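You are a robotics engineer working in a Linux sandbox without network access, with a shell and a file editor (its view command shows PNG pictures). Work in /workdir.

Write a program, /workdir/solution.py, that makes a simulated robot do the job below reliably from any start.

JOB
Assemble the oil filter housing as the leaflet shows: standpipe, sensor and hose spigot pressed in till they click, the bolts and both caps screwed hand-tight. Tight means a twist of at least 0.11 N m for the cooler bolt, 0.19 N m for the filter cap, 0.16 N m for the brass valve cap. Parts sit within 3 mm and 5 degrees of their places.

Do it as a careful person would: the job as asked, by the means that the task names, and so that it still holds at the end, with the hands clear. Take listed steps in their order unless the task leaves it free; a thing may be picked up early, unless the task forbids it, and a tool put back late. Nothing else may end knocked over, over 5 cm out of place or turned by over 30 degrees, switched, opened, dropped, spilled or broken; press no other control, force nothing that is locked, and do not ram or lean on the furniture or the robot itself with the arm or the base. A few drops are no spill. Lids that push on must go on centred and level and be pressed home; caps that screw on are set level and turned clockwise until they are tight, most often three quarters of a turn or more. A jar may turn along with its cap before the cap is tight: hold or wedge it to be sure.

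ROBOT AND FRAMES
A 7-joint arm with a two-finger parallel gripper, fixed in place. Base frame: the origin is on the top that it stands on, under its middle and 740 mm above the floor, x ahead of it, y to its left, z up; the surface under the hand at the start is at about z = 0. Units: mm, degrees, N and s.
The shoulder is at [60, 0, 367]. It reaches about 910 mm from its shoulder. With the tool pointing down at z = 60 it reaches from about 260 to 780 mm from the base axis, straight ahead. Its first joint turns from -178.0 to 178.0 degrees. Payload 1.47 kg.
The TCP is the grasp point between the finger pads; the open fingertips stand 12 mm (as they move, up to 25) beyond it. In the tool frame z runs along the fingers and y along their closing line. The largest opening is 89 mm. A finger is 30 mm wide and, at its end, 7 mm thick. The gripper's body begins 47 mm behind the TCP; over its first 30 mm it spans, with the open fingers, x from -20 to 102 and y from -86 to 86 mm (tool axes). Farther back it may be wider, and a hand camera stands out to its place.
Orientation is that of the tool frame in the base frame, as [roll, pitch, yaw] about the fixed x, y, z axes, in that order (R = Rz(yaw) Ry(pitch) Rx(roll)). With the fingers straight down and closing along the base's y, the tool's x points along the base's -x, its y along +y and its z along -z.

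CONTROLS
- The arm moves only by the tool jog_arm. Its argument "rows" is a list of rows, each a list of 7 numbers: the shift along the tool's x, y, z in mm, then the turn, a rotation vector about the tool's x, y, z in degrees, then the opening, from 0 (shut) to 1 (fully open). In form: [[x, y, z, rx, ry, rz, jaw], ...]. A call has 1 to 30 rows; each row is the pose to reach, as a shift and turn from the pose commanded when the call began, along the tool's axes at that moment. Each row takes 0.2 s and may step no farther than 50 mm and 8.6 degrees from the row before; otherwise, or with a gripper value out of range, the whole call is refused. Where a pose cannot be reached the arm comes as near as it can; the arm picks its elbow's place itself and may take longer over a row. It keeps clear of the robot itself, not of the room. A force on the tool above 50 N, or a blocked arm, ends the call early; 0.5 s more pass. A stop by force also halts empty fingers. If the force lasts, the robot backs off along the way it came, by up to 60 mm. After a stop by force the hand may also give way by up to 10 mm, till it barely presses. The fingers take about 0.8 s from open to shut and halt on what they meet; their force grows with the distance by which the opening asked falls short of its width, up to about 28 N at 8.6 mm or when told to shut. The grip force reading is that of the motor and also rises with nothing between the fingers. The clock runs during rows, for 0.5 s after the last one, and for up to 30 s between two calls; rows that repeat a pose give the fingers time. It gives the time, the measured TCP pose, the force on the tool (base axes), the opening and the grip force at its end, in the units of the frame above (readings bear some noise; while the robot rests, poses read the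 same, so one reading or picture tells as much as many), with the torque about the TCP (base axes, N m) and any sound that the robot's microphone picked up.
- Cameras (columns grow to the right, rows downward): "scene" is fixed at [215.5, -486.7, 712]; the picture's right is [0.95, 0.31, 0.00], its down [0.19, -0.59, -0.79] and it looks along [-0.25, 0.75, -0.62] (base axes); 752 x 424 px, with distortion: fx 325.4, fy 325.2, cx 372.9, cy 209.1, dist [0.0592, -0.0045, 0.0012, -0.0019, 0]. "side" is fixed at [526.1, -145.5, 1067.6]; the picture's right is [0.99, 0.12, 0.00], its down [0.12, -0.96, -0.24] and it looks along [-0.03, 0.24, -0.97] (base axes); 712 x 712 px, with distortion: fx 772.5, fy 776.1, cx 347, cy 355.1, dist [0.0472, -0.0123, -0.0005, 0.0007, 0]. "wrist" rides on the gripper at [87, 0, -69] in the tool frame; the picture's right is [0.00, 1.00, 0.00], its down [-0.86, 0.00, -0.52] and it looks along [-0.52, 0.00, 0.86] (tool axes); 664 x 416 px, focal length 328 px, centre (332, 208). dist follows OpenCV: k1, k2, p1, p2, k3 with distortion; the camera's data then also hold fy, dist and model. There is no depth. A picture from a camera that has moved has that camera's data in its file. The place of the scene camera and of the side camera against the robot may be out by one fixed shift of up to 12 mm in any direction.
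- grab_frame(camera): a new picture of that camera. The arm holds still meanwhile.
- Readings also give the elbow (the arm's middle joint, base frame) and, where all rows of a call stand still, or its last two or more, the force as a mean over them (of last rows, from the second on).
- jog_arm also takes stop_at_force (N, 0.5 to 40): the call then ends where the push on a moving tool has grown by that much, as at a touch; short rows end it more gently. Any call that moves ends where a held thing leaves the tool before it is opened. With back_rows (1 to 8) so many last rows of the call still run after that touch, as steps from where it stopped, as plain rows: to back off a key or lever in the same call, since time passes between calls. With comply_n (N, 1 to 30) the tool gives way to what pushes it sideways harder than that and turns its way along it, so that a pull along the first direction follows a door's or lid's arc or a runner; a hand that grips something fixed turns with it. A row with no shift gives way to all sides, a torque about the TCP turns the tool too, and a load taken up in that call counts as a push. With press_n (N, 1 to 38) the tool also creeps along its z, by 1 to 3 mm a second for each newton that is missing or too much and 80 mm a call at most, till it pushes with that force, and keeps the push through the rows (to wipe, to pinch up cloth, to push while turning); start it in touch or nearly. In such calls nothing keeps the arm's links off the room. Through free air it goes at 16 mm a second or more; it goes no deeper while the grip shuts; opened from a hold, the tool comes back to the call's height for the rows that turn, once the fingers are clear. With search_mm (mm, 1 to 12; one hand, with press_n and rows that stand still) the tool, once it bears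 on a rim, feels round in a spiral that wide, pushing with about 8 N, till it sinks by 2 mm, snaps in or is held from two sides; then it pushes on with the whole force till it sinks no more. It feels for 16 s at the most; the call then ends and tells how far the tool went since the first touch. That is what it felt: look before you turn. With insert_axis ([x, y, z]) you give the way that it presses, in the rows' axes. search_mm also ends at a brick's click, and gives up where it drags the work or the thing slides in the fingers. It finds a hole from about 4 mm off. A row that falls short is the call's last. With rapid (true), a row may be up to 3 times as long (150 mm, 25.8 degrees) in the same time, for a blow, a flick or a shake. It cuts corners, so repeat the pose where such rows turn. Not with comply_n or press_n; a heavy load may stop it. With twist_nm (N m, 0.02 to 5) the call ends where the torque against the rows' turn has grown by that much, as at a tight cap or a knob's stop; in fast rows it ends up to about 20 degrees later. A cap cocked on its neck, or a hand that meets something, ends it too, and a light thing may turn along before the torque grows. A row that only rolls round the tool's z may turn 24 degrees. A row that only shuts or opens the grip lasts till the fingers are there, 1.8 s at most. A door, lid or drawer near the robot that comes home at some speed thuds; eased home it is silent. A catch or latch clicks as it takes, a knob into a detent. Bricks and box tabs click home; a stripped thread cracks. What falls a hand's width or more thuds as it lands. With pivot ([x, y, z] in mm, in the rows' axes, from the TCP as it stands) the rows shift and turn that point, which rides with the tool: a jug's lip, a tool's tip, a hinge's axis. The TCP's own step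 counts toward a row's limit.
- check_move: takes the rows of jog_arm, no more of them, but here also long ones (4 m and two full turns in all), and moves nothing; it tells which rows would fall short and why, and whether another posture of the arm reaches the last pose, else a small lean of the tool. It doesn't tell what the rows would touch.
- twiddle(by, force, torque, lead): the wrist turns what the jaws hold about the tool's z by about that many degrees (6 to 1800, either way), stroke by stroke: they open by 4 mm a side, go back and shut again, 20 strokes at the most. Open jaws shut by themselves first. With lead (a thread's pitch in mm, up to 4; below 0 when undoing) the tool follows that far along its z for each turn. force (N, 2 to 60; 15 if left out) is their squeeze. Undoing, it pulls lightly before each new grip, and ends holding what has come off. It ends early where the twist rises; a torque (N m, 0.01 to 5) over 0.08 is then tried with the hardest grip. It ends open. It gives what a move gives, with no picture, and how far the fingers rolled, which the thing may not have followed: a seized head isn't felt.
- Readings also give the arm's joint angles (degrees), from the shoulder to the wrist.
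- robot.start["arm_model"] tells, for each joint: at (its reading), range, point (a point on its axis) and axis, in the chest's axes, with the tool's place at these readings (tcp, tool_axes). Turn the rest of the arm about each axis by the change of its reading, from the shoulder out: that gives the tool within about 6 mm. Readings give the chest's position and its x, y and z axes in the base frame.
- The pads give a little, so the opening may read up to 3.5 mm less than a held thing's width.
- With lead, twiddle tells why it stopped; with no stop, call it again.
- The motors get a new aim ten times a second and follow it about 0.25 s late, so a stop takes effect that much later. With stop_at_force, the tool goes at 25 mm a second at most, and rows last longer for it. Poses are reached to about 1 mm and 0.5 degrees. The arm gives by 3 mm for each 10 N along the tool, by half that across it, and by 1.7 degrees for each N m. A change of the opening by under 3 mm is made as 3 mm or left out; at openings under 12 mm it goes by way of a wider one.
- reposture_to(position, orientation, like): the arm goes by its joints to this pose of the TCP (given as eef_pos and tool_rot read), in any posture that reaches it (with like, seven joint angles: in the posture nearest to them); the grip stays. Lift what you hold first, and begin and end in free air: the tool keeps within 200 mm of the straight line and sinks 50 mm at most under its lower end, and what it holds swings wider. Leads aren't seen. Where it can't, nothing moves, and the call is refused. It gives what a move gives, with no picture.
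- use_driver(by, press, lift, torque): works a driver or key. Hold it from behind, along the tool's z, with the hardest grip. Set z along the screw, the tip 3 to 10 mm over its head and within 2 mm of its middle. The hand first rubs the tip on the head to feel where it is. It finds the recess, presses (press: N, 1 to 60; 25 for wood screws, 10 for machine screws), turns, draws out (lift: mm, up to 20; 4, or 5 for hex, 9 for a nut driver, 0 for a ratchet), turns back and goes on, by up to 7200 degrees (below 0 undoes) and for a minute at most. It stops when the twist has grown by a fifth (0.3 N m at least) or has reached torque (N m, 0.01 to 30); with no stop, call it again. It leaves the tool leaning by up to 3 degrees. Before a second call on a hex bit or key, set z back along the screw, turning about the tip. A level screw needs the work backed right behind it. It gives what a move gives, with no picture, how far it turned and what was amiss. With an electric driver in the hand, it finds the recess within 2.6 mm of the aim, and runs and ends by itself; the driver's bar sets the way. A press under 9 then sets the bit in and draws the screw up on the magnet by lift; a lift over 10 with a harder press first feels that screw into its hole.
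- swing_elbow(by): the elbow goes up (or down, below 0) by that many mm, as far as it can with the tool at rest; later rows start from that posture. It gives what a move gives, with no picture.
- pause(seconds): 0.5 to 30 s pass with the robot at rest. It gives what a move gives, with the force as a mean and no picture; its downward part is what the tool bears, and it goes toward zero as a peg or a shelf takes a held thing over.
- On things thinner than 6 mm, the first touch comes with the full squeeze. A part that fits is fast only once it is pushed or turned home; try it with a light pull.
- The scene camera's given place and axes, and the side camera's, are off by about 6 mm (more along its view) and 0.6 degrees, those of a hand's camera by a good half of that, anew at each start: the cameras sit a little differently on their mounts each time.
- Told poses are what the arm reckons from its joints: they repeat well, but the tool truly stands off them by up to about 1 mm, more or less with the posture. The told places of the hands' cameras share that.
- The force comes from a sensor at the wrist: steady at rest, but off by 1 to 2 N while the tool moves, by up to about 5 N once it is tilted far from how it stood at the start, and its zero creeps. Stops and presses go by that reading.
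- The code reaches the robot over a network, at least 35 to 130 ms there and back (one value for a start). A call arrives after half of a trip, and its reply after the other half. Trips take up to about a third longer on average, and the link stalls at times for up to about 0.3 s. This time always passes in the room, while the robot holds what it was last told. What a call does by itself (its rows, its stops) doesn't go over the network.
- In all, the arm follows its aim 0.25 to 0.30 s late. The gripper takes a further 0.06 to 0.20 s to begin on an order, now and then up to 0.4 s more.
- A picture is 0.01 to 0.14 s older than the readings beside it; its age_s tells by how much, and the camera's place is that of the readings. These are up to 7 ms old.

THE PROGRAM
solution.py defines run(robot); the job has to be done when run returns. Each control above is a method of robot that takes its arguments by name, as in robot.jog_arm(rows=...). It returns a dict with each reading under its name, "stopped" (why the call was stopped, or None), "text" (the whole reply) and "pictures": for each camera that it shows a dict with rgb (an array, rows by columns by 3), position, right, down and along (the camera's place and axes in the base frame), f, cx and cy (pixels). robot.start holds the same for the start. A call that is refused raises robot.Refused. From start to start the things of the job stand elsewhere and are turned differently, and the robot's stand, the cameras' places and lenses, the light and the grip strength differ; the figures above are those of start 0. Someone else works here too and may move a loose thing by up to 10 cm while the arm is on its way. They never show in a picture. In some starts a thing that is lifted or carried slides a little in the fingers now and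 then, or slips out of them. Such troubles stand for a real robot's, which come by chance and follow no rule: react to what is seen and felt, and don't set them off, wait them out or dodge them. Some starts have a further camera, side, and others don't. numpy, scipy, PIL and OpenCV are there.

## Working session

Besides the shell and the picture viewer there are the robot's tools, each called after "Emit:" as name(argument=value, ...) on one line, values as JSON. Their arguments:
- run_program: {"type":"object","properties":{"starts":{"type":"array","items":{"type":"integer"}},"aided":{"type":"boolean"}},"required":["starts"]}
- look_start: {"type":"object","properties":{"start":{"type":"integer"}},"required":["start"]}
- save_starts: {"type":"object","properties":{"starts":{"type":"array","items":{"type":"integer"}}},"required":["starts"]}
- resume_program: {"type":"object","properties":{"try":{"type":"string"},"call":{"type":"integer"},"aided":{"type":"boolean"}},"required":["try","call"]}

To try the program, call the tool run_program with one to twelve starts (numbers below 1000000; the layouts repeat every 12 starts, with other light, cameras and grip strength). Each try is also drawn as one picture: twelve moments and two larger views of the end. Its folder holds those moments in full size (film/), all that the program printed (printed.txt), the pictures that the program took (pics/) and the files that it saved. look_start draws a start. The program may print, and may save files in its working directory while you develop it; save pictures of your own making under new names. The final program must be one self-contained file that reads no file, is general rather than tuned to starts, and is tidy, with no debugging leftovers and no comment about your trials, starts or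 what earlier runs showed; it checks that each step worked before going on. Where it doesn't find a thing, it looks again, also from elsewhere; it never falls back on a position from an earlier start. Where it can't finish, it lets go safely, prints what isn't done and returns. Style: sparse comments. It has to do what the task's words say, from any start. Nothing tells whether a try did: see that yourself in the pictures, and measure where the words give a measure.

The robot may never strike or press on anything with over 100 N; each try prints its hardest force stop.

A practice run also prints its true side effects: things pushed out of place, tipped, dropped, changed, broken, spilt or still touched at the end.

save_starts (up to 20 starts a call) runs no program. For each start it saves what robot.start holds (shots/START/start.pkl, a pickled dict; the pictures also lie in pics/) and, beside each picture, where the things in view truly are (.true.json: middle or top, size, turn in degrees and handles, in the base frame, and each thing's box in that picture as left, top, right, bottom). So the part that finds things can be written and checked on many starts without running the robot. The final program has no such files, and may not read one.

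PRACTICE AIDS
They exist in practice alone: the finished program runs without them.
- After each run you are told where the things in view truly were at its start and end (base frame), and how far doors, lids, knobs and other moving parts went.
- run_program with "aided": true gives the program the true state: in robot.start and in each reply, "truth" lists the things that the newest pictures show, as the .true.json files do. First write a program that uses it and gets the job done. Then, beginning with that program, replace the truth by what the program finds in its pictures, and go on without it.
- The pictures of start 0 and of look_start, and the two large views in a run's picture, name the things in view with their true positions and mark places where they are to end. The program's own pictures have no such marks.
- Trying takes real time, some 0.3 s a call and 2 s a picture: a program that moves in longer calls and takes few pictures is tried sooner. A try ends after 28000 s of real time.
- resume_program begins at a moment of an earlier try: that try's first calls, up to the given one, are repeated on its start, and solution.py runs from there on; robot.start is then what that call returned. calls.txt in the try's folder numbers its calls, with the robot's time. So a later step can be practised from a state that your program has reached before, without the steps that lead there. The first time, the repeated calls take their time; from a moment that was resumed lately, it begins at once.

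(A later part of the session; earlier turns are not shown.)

```bash
cd /workdir && cat src/j_job.py
```

```text
# ---------------------------------------------------------------- the job

ORDER = ("orange seal", "green seal", "cooler", "bolt", "sensor", "spigot", "standpipe", "piston", "spring", "brass cap",
         "filter", "filter cap")

# How far under their width the fingers are told to close on soft parts.
SOFT = {"orange seal": 7, "green seal": 5, "spring": 3}
SEALS = ORDER[:2]

# How far above its rest a part may be stopped and still be in its seat.
SLACK = {"orange seal": 9, "green seal": 9, "cooler": 6, "bolt": 7, "sensor": 5, "spigot": 5, "standpipe": 4, "piston": 6.5,
         "spring": 4, "brass cap": 6, "filter": 6, "filter cap": 5}
SLIDE = 5.0

# Parts that must not be rubbed over their seat, and the spacing of the places that are tried instead.
HOPS = {"cooler": 1.1, "bolt": 1.7}

# Pressed parts: the most force, and whether they click.
PRESSES = {"sensor": (43, True), "spigot": (43, True), "standpipe": (43, True), "cooler": (10, False), "filter": (12, False)}

# Parts that stand loose: the width and the height on the part at which they are pinched upright.
PINCHES = {"piston": (7, 22), "spring": (13, 10)}

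# Screwed parts: pitch, torque, and the width and height on the part at which the fingertips hold it.
THREADS = {"bolt": (1.25, 0.16, 14, 21.5), "brass cap": (1.5, 0.23, 26, 25), "filter cap": (3.0, 0.27, 32, 71.5)}


class Job:
    def __init__(self, robot):
        self.world = World()
        self.arm = Arm(robot, self.world)
        self.scout = Scout(self.arm, self.world)
        self.planner = Planner(self.arm, self.world)
        self.taken, self.fetches = None, 0

    def assemble(self):
        if self.world.housing is None:
            self.scout.take_stock(self.scout.find_station())
        for kind in ORDER:
            troubles = 0
            for _ in range(12 * NEEDED[kind] + 6):
                if not self.world.open_seats(kind) or troubles > 6 + 2 * NEEDED[kind]:
                    break
                try:
                    self.advance(kind)
                except Failed as trouble:
                    print(f"{kind}: {trouble}")
                    say("TROUBLE", kind, trouble)  #DBG
                    troubles += 1
                    self.recover(trouble)
            if self.world.open_seats(kind):
                raise Failed(f"the {kind} could not be fitted")

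    def advance(self, kind):
        """Take one part to its seat and fasten it, or else bring one to where that can be done."""
        planner = self.planner
        parts, seats = self.scout.locate(kind), self.world.open_seats(kind)
        target = stage = seats[0]
        if kind == "bolt" and len(seats) > 1:
            # The tilted hand cannot reach every hole; a bolt then waits in another one to be taken from above.
            costs = [planner.access(kind, seat) for seat in seats]
            target = seats[np.argmax(costs)]
            stage = target if max(costs) < min(costs) + 3 else seats[np.argmin(costs)]
        for part, seat in itertools.product(parts, seats):
            if seat.holds(part):
                part.pos[:2] = seat.part.pos[:2] if seat.round else part.pos[:2]
                waiting = seat is not target and stage is not target and part.misses < 2
                goal = target if waiting else seat
                move = planner.pick(part, goal, True) if waiting or part.setbacks > 1 else None
                return self.fasten(self.insert(self.take(part, move, seat.round), goal) if move else part, goal if move else seat)
        plans = []
        for part in parts:
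            for seat in self.next_seats(part, stage if part.lying else target) * (part.misses < 2):
                move = planner.pick(part, seat)
                if move is not None and move.cost < 7.5 + 2 * self.fetches + 20 * (not part.lying):
                    plans.append((move.cost - 5 * (not part.lying) + 2 * part.misses, part, seat, move))
        if not plans:
            return self.fetch(parts, stage)
        cost, part, seat, move = min(plans, key=lambda p: p[0])
        say("PLAN", kind, round(cost, 1), "lean", round(angle(move.grip.held.axis, -UP)), "to", self.world.housing.local(seat.part.pos), "stage" * (seat is not target))  #DBG
        placed = self.insert(self.take(part, move), seat)
        self.fetches = 0
        if seat is target:
            self.fasten(placed, seat)

    def next_seats(self, part, seat):
        """Where a part is to go next: one that has fallen over is stood up first."""
        return self.planner.stands(part) if part.lying and part.kind not in USUALLY_LYING else [seat]

    def fetch(self, parts, seat):
        """Move a part that cannot be taken well where it lies."""
        planner = self.planner
        self.fetches += 1
        moves = [(planner.snatch(p) if p.kind != "cooler" and p.axis[2] > -0.7 and p.misses < 4 else None, p) for p in parts]
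        move, part = min(moves, key=lambda m: (m[0].cost if m[0] else 20) + 2 * m[1].misses)
        plan = planner.drag(part) if move is None or move.cost > 6 or self.fetches % 3 == 0 else None
        if plan is not None and part.misses < 6:
            say("DRAG", part.kind, plan[1], round(plan[0].cost, 1))  #DBG
            return self.drag(part, *plan)
        if move is None:
            self.scout.doubt(part)
            raise Failed("the part is out of the hand's reach")
        say("SNATCH", part.kind, round(move.cost, 1), "width", move.grip.width, move.opening, move.grip.held.middle)  #DBG
        self.take(part, move)
        self.put_down(seat)

    def approach(self, part, move, seated=False):
        """Go over a part, see that it is still there, and shift the move to where it is now."""
        arm = self.arm
        wide = min(OPEN, max(move.opening + 30, 50))
        arm.set_gap(wide if arm_clearance(move.q[None], self.world.solids(), hand_balls(wide))[0] > 5 else move.opening)
        arm.go(move.q)
        arm.slide(move.points[0], move.R)
        part.inspected = False
        found = self.scout.confirm(part, arm.view())
        if found is None and not part.misses:
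            part.misses += 0.5
            raise Failed("the part is not seen where it was")
        part.misses += 1
        if found is not None and not seated:
            T = found.R @ part.R.T if part.kind == "cooler" else swing(part.axis, found.axis)
            move.R, move.points = T @ move.R, move.points + (found.middle + T @ (move.points[-1] - part.middle) - move.points[-1])
            part.pos, part.R = found.pos, found.R
        arm.opening = move.opening
        arm.slide(move.points[0], move.R, rest=3)

    def descend(self, move, step=3.0, force=5.0):
        """Follow a move down. Returns how far above its end the tool was stopped."""
        arm = self.arm
        if not arm.lower(move.points[2], 5.0, 7.0):
            arm.lower(move.points[3], step, force)
        return arm.p[2] - move.points[3][2]

    def take(self, part, move, seated=False):
        """Grip a part and lift it."""
        arm, width = self.arm, move.grip.width
        self.approach(part, move, seated)
        if self.descend(move) > 2.5:
            arm.back_out(move)
            self.scout.review(part.middle)
            raise Failed("the fingers met something on the way down")
        p, R = arm.p, arm.R
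        arm.set_gap(width - SOFT.get(part.kind, width))
        say("shut", arm.gap, "of", width, arm.reply["finger_force"], arm.force, "at", p - move.points[3])  #DBG
        if not max(width - 4.5 - 2 * (part.kind in SOFT), arm.opening + 0.7) < arm.gap < width + 3:
            if arm.gap < arm.opening + 0.7:
                self.scout.doubt(part)
            arm.set_gap(max(move.opening, arm.gap + 6))
            arm.back_out(move)
            raise Failed("the fingers did not close on the part")
        if seated and part.kind in THREADS and arm.lower(move.points[2], 1.5, 6.0):
            # It has caught its thread.
            arm.slide(p)
            reply = arm.call("twiddle", by=-1800, lead=-THREADS[part.kind][0])
            say("undone", reply["stopped"], reply.get("fingers rolled"), arm.p - p, arm.gap, arm.q)  #DBG
            arm.aim = (arm.p, arm.R)
            arm.set_gap(0)
            p, R = np.array([*arm.p[:2], p[2]]), arm.R
        held = Part(part.kind, R.T @ (part.pos - p), R.T @ part.R)
        if abs(held.axis[1]) < 0.7:
            middle = held.middle * (1, 0, 1)
            held.R = swing(held.axis, held.axis * (1, 0, 1)) @ held.R
            held.pos = middle - held.axis * held.length / 2
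        grip = Grip(held, arm.gap)
        self.world.parts.remove(part)
        arm.load, arm.clicked, self.taken = held, False, (part, Move(grip, R, move.points, move.q))
        arm.back_out(move)
        say("lifted", arm.gap, arm.force)  #DBG
        return grip

    def let_go(self, move):
        arm = self.arm
        arm.relax()
        held, arm.load = arm.load, None
        part = held.moved(arm.p + arm.R @ held.pos, arm.R @ held.R)
        arm.set_gap(max(arm.gap, GRIPPED[held.kind][2] * (held.kind in SOFT)) + 8.5)
        arm.back_out(move)
        return part

    def put_down(self, seat):
        """Lay the held part on a free spot, the way it lay when it was taken."""
        arm, (part, taking) = self.arm, self.taken
        move = self.planner.lay_down(part, taking, self.next_seats(part, seat)[:2])
        if move is None:
            raise Failed("there is no free spot on the bench")
        arm.go(move.q)
        arm.slide(move.points[0], move.R)
        short = self.descend(move, 2.0, 4.0)
        part = self.let_go(move)
        say("put down", round(short, 1), part.middle, move.cost)  #DBG
        self.world.parts.append(settled(part))

    def drag(self, part, move, shift):
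        """Press the shut fingertips on a part and slide it."""
        arm = self.arm
        self.approach(part, move)
        move.points[3, 2] -= 4
        short = self.descend(move, 1.0, 3.0)
        if short < 10:
            arm.slide(arm.p - UP * 2.2, rest=2)
            say("pressing", round(short, 1), arm.force)  #DBG
            stop = arm.slide(arm.aim[0] + shift, step=3, stop_at_force=25)
            say("dragged", stop, arm.force)  #DBG
            move.points += (arm.p - move.points[3]) * (1, 1, 0)
        arm.back_out(move)
        self.scout.lose(part, (part.middle + arm.p) / 2)

    def insert(self, grip, seat):
        """Bring the held part to its seat and let it go there."""
        arm, kind = self.arm, grip.held.kind
        move = self.planner.place(grip, seat)
        if move is None:
            raise Failed("there is no way to the seat with this grip")
        arm.go(move.q)
        arm.slide(move.points[0], move.R)
        if abs(arm.gap - grip.width) > 2.5:
            raise Failed("the part has shifted in the fingers")
        check_hold(self, seat)  #DBG
        short = self.descend(move, 1.5, 3.0 if kind in SOFT else 5.0)
        say("inserted", kind, "short", round(short, 1), "foot", self.world.housing.local(arm.p + arm.R @ grip.held.pos), arm.force)  #DBG
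        if SLACK[kind] < short < seat.mouth - seat.part.pos[2] + 9 and seat.mouth and kind not in SEALS:
            short = self.hop_round(move, kind) if kind in HOPS else self.rub_round(move)
            say("searched", round(short, 1), self.world.housing.local(arm.p + arm.R @ grip.held.pos), arm.force, arm.reply["stopped"])  #DBG
        if short > SLACK[kind]:
            arm.relax()
            arm.back_out(move)
            raise Failed("the part did not go into its seat")
        if kind == "piston" and seat.mouth:
            self.bear_down(15, lambda: arm.p[2] < move.points[3][2] + 0.2)
        self.let_go(move)
        part = seat.part.moved(seat.part.pos, seat.part.R)
        self.world.parts.append(part)
        return part

    def hop_round(self, move, kind):
        """Set the held part down on places round the aim till it sinks in. Returns how far it is short."""
        arm, ahead = self.arm, turn(UP * yaw_of(move.R[:, 2]))
        above = arm.p[2] + 2.5
        for offset in np.vstack([ring(6)[[0, 3, 1, 4, 5, 2]], ring(11) * 2]) @ ahead.T * HOPS[kind]:
            end = move.points[3] + offset
            arm.jog([(np.array([*xy[:2], above]), move.R) for xy in (arm.aim[0], end, end)])
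            arm.lower(end, 1.2, 4.0)
            if arm.p[2] - end[2] < SLACK[kind]:
                break
        return arm.p[2] - end[2]

    def rub_round(self, move):
        """Rub the held part round the aim till it sinks in. Returns how far it is short."""
        arm = self.arm
        stop = arm.jog([arm.aim] * 3, press_n=9, search_mm=6, insert_axis=(arm.aim[1].T @ -UP).tolist())
        off = arm.p - move.points[3]
        return off[2] - SLIDE * ("two sides" in (stop or "")) if norm(off[:2]) < 7 else np.inf

    def fasten(self, part, seat):
        """Press or screw a part home, and make sure that it is."""
        kind = part.kind
        part.inspected = False
        part.setbacks += 1
        if kind in THREADS:
            self.screw(part)
        elif kind in SEALS:
            self.push_in(part)
        elif kind in PINCHES:
            self.straighten(part)
        else:
            self.press(part)
        if kind in ("cooler", "spring"):
            self.see_seated(part, seat)
        part.pos[2], part.fitted = HEIGHTS[kind][1], True
        say("FITTED", kind, off_truth(self.arm, part), "t", self.arm.reply["t"])  #DBG

    def see_seated(self, part, seat):
        if not self.scout.inspect(part):
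            self.scout.lose(part)
            raise Failed("the part is not in its seat")
        part.inspected = True
        skew = 0 if seat.round else abs((yaw_of(part.R[:, 0]) - self.world.housing.yaw + 90) % 180 - 90)
        say("seated", part.kind, part.pos - seat.part.pos, round(skew, 2))  #DBG
        if norm((part.pos - seat.part.pos)[:2]) > 2 + 0.4 * part.setbacks or skew > 2:
            raise Failed("the part sits askew")

    def come_over(self, part, tips, gap, turning=False):
        arm = self.arm
        move, arc = self.planner.overhead(part, tips, gap, turning)
        arm.set_gap(gap)
        arm.go(move.q)
        arm.slide(move.points[0], move.R)
        return move, arc

    def touch(self, part):
        """Lower the shut fingertips on a part. Returns how far it stands above its home."""
        arm = self.arm
        top = np.array([*part.pos[:2], HEIGHTS[part.kind][1] + part.length + tip_of(0)])
        arm.set_gap(0)
        if arm.p[2] < top[2] + 13 or not arm.lower(top + UP * 10, 5.0):
            arm.lower(top - UP * 3.5, 1.0, 3.0)
        say("top", round(arm.p[2] - top[2], 1))  #DBG
        return arm.p[2] - top[2]

    def bear_down(self, most, done):
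        """Push down in small steps till that force is reached or done() holds, giving way to forces from the side."""
        arm, log = self.arm, []
        zero = np.clip(arm.force, -2, 2)
        for _ in range(45):
            if arm.force[2] > most or done():
                break
            stop = arm.slide(arm.aim[0] + (arm.force - zero) * (0.18, 0.18, 0) - UP * (2.0 if arm.force[2] < 12 else 1.3), rest=2)
            log.append(f"{arm.p[2] - tip_of(arm.gap):.1f}:{arm.force[2]:.0f}/{norm(arm.force[:2]):.0f}" + "!" * bool(stop))  #DBG
            if stop:
                break
        say("bear", " ".join(log), "heard" * arm.clicked)  #DBG

    def press(self, part):
        """Press a part home with the shut fingertips."""
        arm = self.arm
        most, clicks = PRESSES[part.kind]
        home = HEIGHTS[part.kind][1] + part.length + tip_of(0)
        move, _ = self.come_over(part, home - tip_of(0) - 1, 0.0)
        if -2 < self.touch(part) < 9:
            self.bear_down(most, lambda: arm.p[2] < home - 2 or (arm.clicked if clicks else arm.p[2] < home + 0.6 and arm.force[2] > 6))
        firm, aim = arm.force[2] > (most - 4 if clicks else 5), arm.aim[0]
        for offset in ring(4) * 3.5:
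            if clicks and firm and not arm.clicked and arm.slide(aim + offset, step=2, rest=1):
                break
        height = arm.p[2] - home
        arm.relax()
        arm.back_out(move)
        clicked = clicks and arm.clicked
        if not (clicked or firm) or not -2 < height < (2.5 if clicked or not clicks else 0.5 + 0.4 * part.setbacks):
            raise Failed("the part did not go home")

    def push_in(self, part):
        """Take a seal by its sides and push it down till it is home; pressed on its top it would only squash."""
        arm, width = self.arm, GRIPPED[part.kind][2]
        top = HEIGHTS[part.kind][1] + part.length
        move, _ = self.come_over(part, DECK + 1.5, width + 8)
        for attempt in range(5):
            height = self.touch(part)
            if attempt == 4 or not 0.9 < height < 10:
                break
            arm.slide(arm.p + UP * 5)
            arm.set_gap(width + 8)
            if not arm.lower(np.array([*part.pos[:2], top + height - 5.5 + tip_of(width)]), 2.0):
                arm.set_gap(0)
                say("pinch", arm.gap)  #DBG
                self.bear_down(28, lambda: arm.gap < 6 or arm.p[2] - tip_of(arm.gap) < DECK + 1.8)
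                arm.relax()
                arm.set_gap(width + 8)
            arm.slide(np.array([*part.pos[:2], top + 10 + tip_of(width)]), step=8, rest=1)
        arm.back_out(move)
        if abs(height) > 2.2:
            raise Failed("the part did not go home")

    def straighten(self, part):
        """Pinch a part from two sides in turn, so that it stands upright; the width tells that it is home."""
        arm, (width, height) = self.arm, PINCHES[part.kind]
        move, arc = self.come_over(part, HEIGHTS[part.kind][1] + height, 24.0, True)
        gaps = []
        for roll in (0, min(arc, 90)) * bool(self.descend(move) < 2):
            arm.slide(move.points[3], turn(-UP * roll) @ move.R, rest=1)
            arm.set_gap(width - 3)
            gaps.append(arm.gap)
            arm.set_gap(24)
        say("straightened", gaps)  #DBG
        arm.back_out(move)
        if not gaps or not width - 2.3 < gaps[-1] < width + 2.5:
            raise Failed("the part does not stand in its seat")

    def screw(self, part):
        """Turn a part down till it is tight."""
        arm, kind = self.arm, part.kind
        pitch, torque, width, height = THREADS[kind]
        rest, home = HEIGHTS[kind][:2]
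        move, arc = self.come_over(part, part.pos[2] + height, width + 12, True)
        stop, turns, most = None, 0.0, 0.0
        if self.descend(move) < 2:
            arm.set_gap(0)
            say("screw grip", arm.gap, arm.force, "arc", arc, arm.q)  #DBG
            if width - 4 < arm.gap < width * 1.16 + 2:
                most = (rest - home) / pitch + 2.5
        while turns < most:
            reply = arm.call("twiddle", by=arc, force=15, torque=torque, lead=pitch)
            say("twiddle", reply.get("fingers rolled"), reply["stopped"], arm.p - move.points[3], arm.force, reply["moment"], arm.gap, arm.q[6])  #DBG
            arm.aim, arm.opening, stop = (arm.p, arm.R), arm.gap, reply["stopped"]
            if stop:
                break
            turns += max(reply.get("fingers rolled", arc), arc / 4) / 360
            down = min(turns * pitch, part.pos[2] - home)
            arm.slide(move.points[3] - UP * down, move.R if arc < 360 else swing(arm.R[:, 2], -UP) @ arm.R, rest=1)
        arm.set_gap(width + 12)
        arm.slide(np.array([*part.pos[:2], rest + part.length + 4 + tip_of(0)]), step=10, rest=1)
        height = self.touch(part) if "twist" in (stop or "") else np.inf
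        arm.back_out(move)
        if abs(height) > 2:
            raise Failed("the part did not screw down")

    def recover(self, trouble):
        """Get the hand empty after a step has failed."""
        arm = self.arm
        for _ in range(2):
            if arm.load is not None and isinstance(trouble, Dropped):
                self.scout.lose(arm.load, arm.p)
                arm.load = None
                arm.set_gap(arm.gap + 20)
            if arm.load is not None:
                try:
                    self.put_down(self.world.open_seats(arm.load.kind)[-1])
                except Failed as more:
                    trouble = more
        if arm.load is not None:
            raise Failed(f"the {arm.load.kind} could not be put down")

    def leave(self):
        """Take the hand well clear."""
        arm = self.arm
        if arm.load is not None:
            arm.lower(arm.p * (1, 1, 0), 5.0)
            arm.load = None
        arm.set_gap(max(arm.gap + 20, 50))
        arm.slide(arm.aim[0] + UP * np.clip(260 - arm.p[2], 1, 120), stop_at_force=10)


def run(robot):
    job = Job(robot)
    try:
        resume(job)  #DBG
        job.assemble()
        print("The oil filter housing is assembled.")
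    except Failed as trouble:
        left = [kind for kind in ORDER if len(job.world.fitted(kind)) < NEEDED[kind]]
        print(f"Stopped: {trouble}. Not done: {', '.join(left)}.")
    try:
        job.leave()
        say("END cpu", round(time.process_time()), "t", job.arm.reply["t"], "pictures", len(KEPT))  #DBG
    except Failed as trouble:
        print(f"The hand could not be taken clear: {trouble}.")
```

```bash
cd /workdir && cat src/a_base.py src/b_world.py
```

```text
"""Assemble the oil filter housing in the leaflet's order.

Units are mm, degrees and N. A pose is a pair (position, rotation matrix) in the base frame.
"""
import copy
import functools
import itertools

import cv2
import numpy as np
from scipy.ndimage import map_coordinates
from scipy.optimize import least_squares
from scipy.spatial.transform import Rotation

EX, EY, UP = np.eye(3)


class Failed(Exception):
    """A step did not work."""


class Dropped(Failed):
    """The held part has left the fingers."""


# ---------------------------------------------------------------- geometry

def norm(v):
    return np.linalg.norm(v, axis=-1)


def unit(v):
    v = np.asarray(v, float)
    return v / np.maximum(norm(v), 1e-9)[..., None]


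def turn(vector):
    return Rotation.from_rotvec(np.asarray(vector, float), degrees=True).as_matrix()


def turn_of(R):
    return Rotation.from_matrix(R).as_rotvec(degrees=True)


def heading(yaw, rise=0.0):
    yaw, rise = np.radians(yaw), np.radians(rise)
    return np.array([np.cos(yaw) * np.cos(rise), np.sin(yaw) * np.cos(rise), np.sin(rise)])


def yaw_of(v):
    return float(np.degrees(np.arctan2(v[1], v[0])))


def angle(a, b):
    return float(np.degrees(np.arccos(np.clip(unit(a) @ unit(b), -1, 1))))


def frame(z, x=None):
    """The rotation with this z axis whose x axis lies nearest to x."""
    z = unit(z)
    x = np.asarray((EX if abs(z[0]) < 0.8 else EY) if x is None else x, float)
    x = unit(x - z * (x @ z))
    return np.column_stack([x, np.cross(z, x), z])


def swing(a, b):
    """The least rotation that takes direction a to b."""
    axis = np.cross(a, b)
    return turn((unit(axis) if norm(axis) > 1e-8 else frame(a)[:, 0]) * angle(a, b))


def ring(count):
    t = np.linspace(0, 2 * np.pi, count, endpoint=False)
    return np.column_stack([np.cos(t), np.sin(t), 0 * t])


class Place:
    """An upright frame on the bench."""

    def __init__(self, origin, yaw):
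        self.origin = np.array([origin[0], origin[1], origin[2] if len(origin) > 2 else 0.0], float)
        self.yaw = float(yaw)
        self.R = turn(UP * yaw)

    def at(self, points):
        return np.asarray(points, float) @ self.R.T + self.origin

    def local(self, points):
        return (np.asarray(points, float) - self.origin) @ self.R


# ---------------------------------------------------------------- pictures

# Weights of the logarithms of red, green and blue.
MIXES = {"light": (1 / 3, 1 / 3, 1 / 3), "dark": (-1 / 3, -1 / 3, -1 / 3), "orange": (1, -1, 0), "green": (-0.5, 1, -0.5),
         "blue": (-1, 0, 1), "grey": (-1, 0, 1), "yellow": (0.5, 0.5, -1), "purple": (0.5, -1, 0.5)}


class View:
    """A picture and its camera. mount is the camera's error on its bracket: shift and turn."""

    def __init__(self, picture, mount=None):
        self.rgb = np.ascontiguousarray(picture["rgb"])
        self.told = np.array(picture["position"], float)
        axes = np.array([picture["right"], picture["down"], picture["along"]], float).T
        self.told_axes = Rotation.from_matrix(axes).as_matrix()
        self.focal = np.array([picture["f"], picture.get("fy", picture["f"])], float)
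        self.centre = np.array([picture["cx"], picture["cy"]], float)
        self.dist = picture.get("dist")
        self.size = np.array(self.rgb.shape[1::-1])
        self.free = np.ones(self.rgb.shape[:2], np.uint8)
        self.remount(np.zeros(6) if mount is None else mount)

    def remount(self, mount):
        self.eye = self.told + self.told_axes @ mount[:3]
        self.axes = self.told_axes @ turn(mount[3:])

    def project(self, points):
        c = (np.asarray(points, float) - self.eye) @ self.axes
        xy = c[..., :2] / np.maximum(c[..., 2:], 1.0)
        if self.dist is not None:
            k1, k2, p1, p2 = self.dist[:4]
            xy = np.clip(xy, -2.2, 2.2)
            x, y = xy[..., 0], xy[..., 1]
            r2 = x * x + y * y
            k = 1 + k1 * r2 + k2 * r2 * r2
            xy = np.stack([x * k + 2 * p1 * x * y + p2 * (r2 + 2 * x * x),
                           y * k + 2 * p2 * x * y + p1 * (r2 + 2 * y * y)], -1)
        return xy * self.focal + self.centre

    def shows(self, pixels, border=4):
        inside = ((pixels >= border) & (pixels < self.size - border - 1)).all(-1)
        u, v = np.moveaxis(np.clip(pixels, 0, self.size - 1).round().astype(int), -1, 0)
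        return inside & (self.free[v, u] > 0)

    @functools.lru_cache(maxsize=6)
    def channels(self):
        return cv2.split(np.log(blur(self.rgb.astype(np.float32), 0.6) + 12))

    def map(self, name):
        """A one-channel version of the picture in which a certain look is high."""
        return sum(np.float32(w) * c for w, c in zip(MIXES[name], self.channels()))

    def flatten(self, image, grid):
        """Resample an image at a grid of points in the room; also tell which of them it shows."""
        pixels = self.project(grid).astype(np.float32)
        out = cv2.remap(image, pixels[..., 0], pixels[..., 1], cv2.INTER_LINEAR, borderMode=cv2.BORDER_REPLICATE)
        return out, self.shows(pixels)


def level_grid(low, high, step, z):
    x, y = np.meshgrid(np.arange(low[0], high[0], step), np.arange(low[1], high[1], step))
    return np.stack([x, y, np.full_like(x, z, dtype=float)], -1).astype(float)


def blur(image, sigma):
    return cv2.GaussianBlur(image, (0, 0), sigma)


# ---------------------------------------------------------------- the things of the job

DECK = 43.7
LEDGE = 8.0
RACK_TOP = 26.0
FLANGE = 9.0
BORE = np.array([-145.0, 0.0])
BOSS = np.array([-89.0, -68.0])
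BOSS_TOP = 53.0
RIM = 74.6

# Holes in the housing's frame: x, y and radius.
HOLES = {
    "orange seal": [(-32, -20, 11.4), (32, 20, 11.4)],
    "green seal": [(32, -20, 9.4), (-32, 20, 9.4)],
    "bolt": [(-66, 28, 4.4), (66, 28, 4.4), (-66, -28, 4.4), (66, -28, 4.4)],
    "sensor": [(-19, -68, 6.4)],
    "spigot": [(43, -68, 8.4)],
}

# Heights for each part: its foot when let go and when home, the mouth that it enters, and the rim
# that the fingers stay above; last, how far short of its rest it may be let go.
HEIGHTS = {
    "orange seal": (41, 38, DECK, DECK, 1), "green seal": (41, 38, DECK, DECK, 1),
    "cooler": (DECK, DECK, 52, 53, 0), "bolt": (44, 36, 53, 53, 3),
    "sensor": (31, 29.5, DECK, DECK, 5), "spigot": (32.5, 31, DECK, DECK, 5), "standpipe": (35.2, 34, RIM, RIM, 2),
    "piston": (44, 44, BOSS_TOP, BOSS_TOP, 0), "spring": (64, 64, 72, 64, 2), "brass cap": (50, 44, 83, BOSS_TOP, 0),
    "filter": (48, 48, 118, RIM, 0), "filter cap": (73, 64, 120, RIM, 0),
}
PLACES = {**HOLES, "cooler": [(0, 0)], "standpipe": [BORE], "filter": [BORE], "filter cap": [BORE],
          "piston": [BOSS], "spring": [BOSS], "brass cap": [BOSS]}

# Where things stand in the rack's frame: x, y and the height of their foot.
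RACK_SEATS = {
    "orange seal": [(0, 0, 26), (54, 0, 26)],
    "green seal": [(108, 0, 26), (162, 0, 26)],
    "piston": [(0, 104, 21)],
    "spring": [(162, 104, 21)],
    "brass cap": [(108, 156, 26)],
}

# Outlines of the round parts from foot to top: height along the axis, radius.
PROFILES = {
    "orange seal": [(0, 10.5), (14, 10.5)],
    "green seal": [(0, 8.5), (14, 8.5)],
    "bolt": [(0, 2.7), (1, 3.7), (18.8, 3.7), (18.8, 8.2), (20, 8.2), (20, 7.6), (30, 7.2)],
    "sensor": [(0, 4.3), (1.2, 5.4), (14.3, 5.4), (14.3, 11), (23.8, 11), (23.8, 9.1), (42, 8.5)],
    "spigot": [(0, 6.2), (1, 7.3), (13.7, 7.6), (13.7, 12.8), (17, 12.8), (17, 9), (48, 9)],
    "standpipe": [(0, 5.5), (1.2, 6.9), (10, 7), (10, 15), (14.3, 15), (14.3, 10.1), (75, 10.1), (84, 6.3)],
    "piston": [(0, 7), (20, 7), (20, 3.5), (28, 3.2)],
    "spring": [(0, 6.4), (19, 6.4)],
    "brass cap": [(0, 14.5), (11, 14.5), (11, 13), (44, 13)],
    "filter": [(0, 23.5), (72, 23.5)],
    "filter cap": [(0, 28.3), (10.5, 28.3), (10.5, 32.5), (14.7, 32.5), (14.7, 29.6), (63.3, 28.8), (67.3, 23.6),
                   (67.3, 17.5), (80, 17.3)],
}
COOLER_PLATE = (78, 40)
COOLER_BLOCK = (37, 28.5)
COOLER_TOP = 47.0
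LEAFLET = (420, 320)
LEAFLET_LEAN = 20.0


class Solid:
    """A box whose edges along its z are rounded; with full rounding, a cylinder."""

    def __init__(self, centre, R, half, corner=0.0):
        self.centre, self.R = np.asarray(centre, float), R
        self.half, self.corner = np.asarray(half, float), corner
        self.reach = np.abs(R) @ self.half

    def distance(self, points):
        d = np.abs((points - self.centre) @ self.R) - self.half
        x, y, z = d[..., 0] + self.corner, d[..., 1] + self.corner, d[..., 2]
        side = np.hypot(np.maximum(x, 0), np.maximum(y, 0)) + np.minimum(np.maximum(x, y), 0) - self.corner
        return np.hypot(np.maximum(side, 0), np.maximum(z, 0)) + np.minimum(np.maximum(side, z), 0)


def block(place, low, high, corner=0.0):
    low, high = np.array(low, float), np.array(high, float)
    return Solid(place.at((low + high) / 2), place.R, (high - low) / 2, corner)


def pillar(place, xy, radius, low, high):
    return Solid(place.at([xy[0], xy[1], (low + high) / 2]), place.R, (radius, radius, (high - low) / 2), radius)


def clearance(points, radii, solids, limit=30.0):
    """How far each ball stands off the solids and the bench, up to the limit."""
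    flat = points.reshape(-1, 3)
    radii = np.broadcast_to(radii, points.shape[:-1]).ravel()
    out = np.minimum(limit, flat[:, 2] - radii)
    span = radii + limit
    low, high = (flat - span[:, None]).min(0), (flat + span[:, None]).max(0)
    x, y, z = flat.T.copy()
    for s in solids:
        if (s.centre - s.reach > high).any() or (s.centre + s.reach < low).any():
            continue
        i = np.flatnonzero(np.abs(z - s.centre[2]) < span + s.reach[2])
        i = i[(np.abs(x[i] - s.centre[0]) < span[i] + s.reach[0]) & (np.abs(y[i] - s.centre[1]) < span[i] + s.reach[1])]
        if len(i):
            out[i] = np.minimum(out[i], s.distance(flat[i]) - radii[i])
    return out.reshape(points.shape[:-1])


def hidden(points, eye, solids, start=2.0):
    """Which points the solids hide from the eye."""
    flat = points.reshape(-1, 3)
    out = np.zeros(len(flat), bool)
    for s in solids:
        o, d = (flat - s.centre) @ s.R, (eye - flat) @ s.R
        length = norm(d)
        d = d / length[:, None] + 1e-9
        a, b = (-s.half - o) / d, (s.half - o) / d
        near, far = np.maximum(np.minimum(a, b).max(1), start), np.minimum(np.maximum(a, b).min(1), length)
        i = np.flatnonzero((near < far) & ~out)
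        if len(i):
            t = near[i, None] + (far - near)[i, None] * np.linspace(0.04, 0.96, 9)
            out[i] = s.distance(flat[i, None] + t[..., None] * (d[i] @ s.R.T)[:, None]).min(1) < -0.3
    return out.reshape(points.shape[:-1])


class Part:
    """A part with the middle of its foot at pos; the z of R points to its top."""

    def __init__(self, kind, pos, R):
        self.kind, self.pos, self.R = kind, np.array(pos, float), R
        self.fitted = False
        self.score = 0.0
        self.views = []
        self.inspected = False
        self.misses = self.setbacks = 0

    @property
    def axis(self):
        return self.R[:, 2]

    @property
    def lying(self):
        return abs(self.axis[2]) < 0.7

    @property
    def length(self):
        return COOLER_TOP if self.kind == "cooler" else PROFILES[self.kind][-1][0]

    @property
    def radius(self):
        return 85.0 if self.kind == "cooler" else max(r for _, r in PROFILES[self.kind])

    @property
    def middle(self):
        return self.pos + self.axis * self.length / 2

    def moved(self, pos, R):
        return Part(self.kind, pos, R)

    def solids(self):
        if self.kind == "cooler":
            return [Solid(self.pos + self.axis * FLANGE / 2, self.R, (*COOLER_PLATE, FLANGE / 2), 9),
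                    Solid(self.middle, self.R, (*COOLER_BLOCK, COOLER_TOP / 2), 9)]
        out = []
        for (s0, r0), (s1, r1) in zip(PROFILES[self.kind], PROFILES[self.kind][1:]):
            if s1 > s0:
                r = (r0 + r1) / 2
                out.append(Solid(self.pos + self.axis * (s0 + s1) / 2, self.R, (r, r, (s1 - s0) / 2), r))
        return out

    def balls(self):
        """Balls that stand for the part while it is carried: x, y, z, radius in its own frame."""
        if self.kind == "cooler":
            return np.array([(x, y, 4.5, 4.5) for x in np.linspace(-74, 74, 11) for y in np.linspace(-36, 36, 6)])
        out = []
        for s in Part(self.kind, (0, 0, 0), np.eye(3)).solids():
            r, z, h = s.half[0], s.centre[2], s.half[2]
            size = min(r, h, 6.0)
            for level in np.linspace(z - h + size, z + h - size, int(np.ceil(h / size / 1.5))):
                around = ring(10 if r > 12 else 6) * (r - size) if r > size + 0.5 else np.zeros((1, 3))
                out += [(x, y, level, size) for x, y, _ in around]
        return np.array(out)


class Seat:
    """Where a part is to stand."""

    def __init__(self, kind, place, xy, heights):
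        rest, _, self.mouth, self.rim, self.least = heights
        self.part = Part(kind, place.at((xy[0], xy[1], rest)), place.R)
        self.round = kind != "cooler"

    def holds(self, part):
        return part.axis[2] > 0.9 and norm((part.pos - self.part.pos)[:2]) < 4 and abs(part.pos[2] - self.part.pos[2]) < 12


BASE = Place((0, 0), 0)
STAND = [
    block(BASE, (-138, -128, 68), (140, 216, 101)),
    pillar(BASE, (0, 0), 128, 0, 70),
    pillar(BASE, (-92, 172), 29, 100, 1400),
    pillar(BASE, (-92, 172), 44, 100, 118),
]
COLUMN = pillar(BASE, (60, 0), 52, 100, 330)
HEADROOM = 76.0
BLANKET = block(BASE, (-2000, -2000, -10), (2000, 2000, HEADROOM))


class World:
    """What is known of the bench."""

    def __init__(self):
        self.housing = self.rack = self.leaflet = None
        self.parts = []

    def instead(self, part, other):
        """A copy in which another part takes the place of this one."""
        world = copy.copy(self)
        world.parts = [other if p is part else p for p in self.parts]
        return world

    def loose(self, kind):
        return [p for p in self.parts if p.kind == kind and not p.fitted]

    def fitted(self, kind):
        return [p for p in self.parts if p.kind == kind and p.fitted]

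    def open_seats(self, kind):
        seats = [Seat(kind, self.housing, xy, HEIGHTS[kind]) for xy in PLACES[kind]]
        return [seat for seat in seats if not any(map(seat.holds, self.fitted(kind)))]

    def housing_solids(self, cup=True):
        h = self.housing
        out = [block(h, (-203, -98, 0), (97, 58, LEDGE), 6),
               block(h, (-124, -42, 0), (81, 42, DECK), 10),
               block(h, (-108, -89, 0), (63, -20, DECK), 12),
               pillar(h, BORE, 39, 0, DECK),
               pillar(h, BOSS, 10.5, DECK, BOSS_TOP)]
        out += [pillar(h, xy, 5.5, LEDGE, 12) for xy in itertools.product((-193, 87), (-88, 48))]
        return out + [pillar(h, BORE, 33.5, DECK, RIM)] * cup

    def room(self):
        out = list(STAND)
        if self.housing is None:
            return out
        out.append(block(self.housing, (-2000, 440, -100), (2000, 900, 2000)))
        if self.leaflet is None:
            return out + [block(self.housing, (-400, 130, 0), (260, 440, 150)),
                          block(self.housing, (-400, 180, 0), (260, 440, 310))]
        R = self.leaflet.R @ turn(-EX * LEAFLET_LEAN)
        w, h = LEAFLET[0] / 2 + 5, LEAFLET[1] / 2
        return out + [Solid(self.leaflet.origin + R @ (0, 6, h), R, (w, 10, h + 4)),
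                      block(self.leaflet, (-w, 55, 0), (w, 215, 150))]

    def solids(self, without=(), cup=True):
        out = self.room()
        if self.housing is not None:
            out += self.housing_solids(cup)
        if self.rack is not None:
            out.append(block(self.rack, (-27, -27, 0), (189, 183, RACK_TOP), 3))
        for part in self.parts:
            if not any(part is w for w in without):
                out += part.solids()
        return out

    def floor(self, point):
        """The height of the fixed surface under a point."""
        tops = [0.0]
        fixed = self.housing_solids(False)[:4] + [block(self.rack, (-27, -27, 0), (189, 183, RACK_TOP))]
        for s in fixed + [s for cooler in self.fitted("cooler") for s in cooler.solids()]:
            if s.distance(np.array([point[0], point[1], s.centre[2]])) < 0:
                tops.append(s.centre[2] + s.half[2])
        return max(tops)
```

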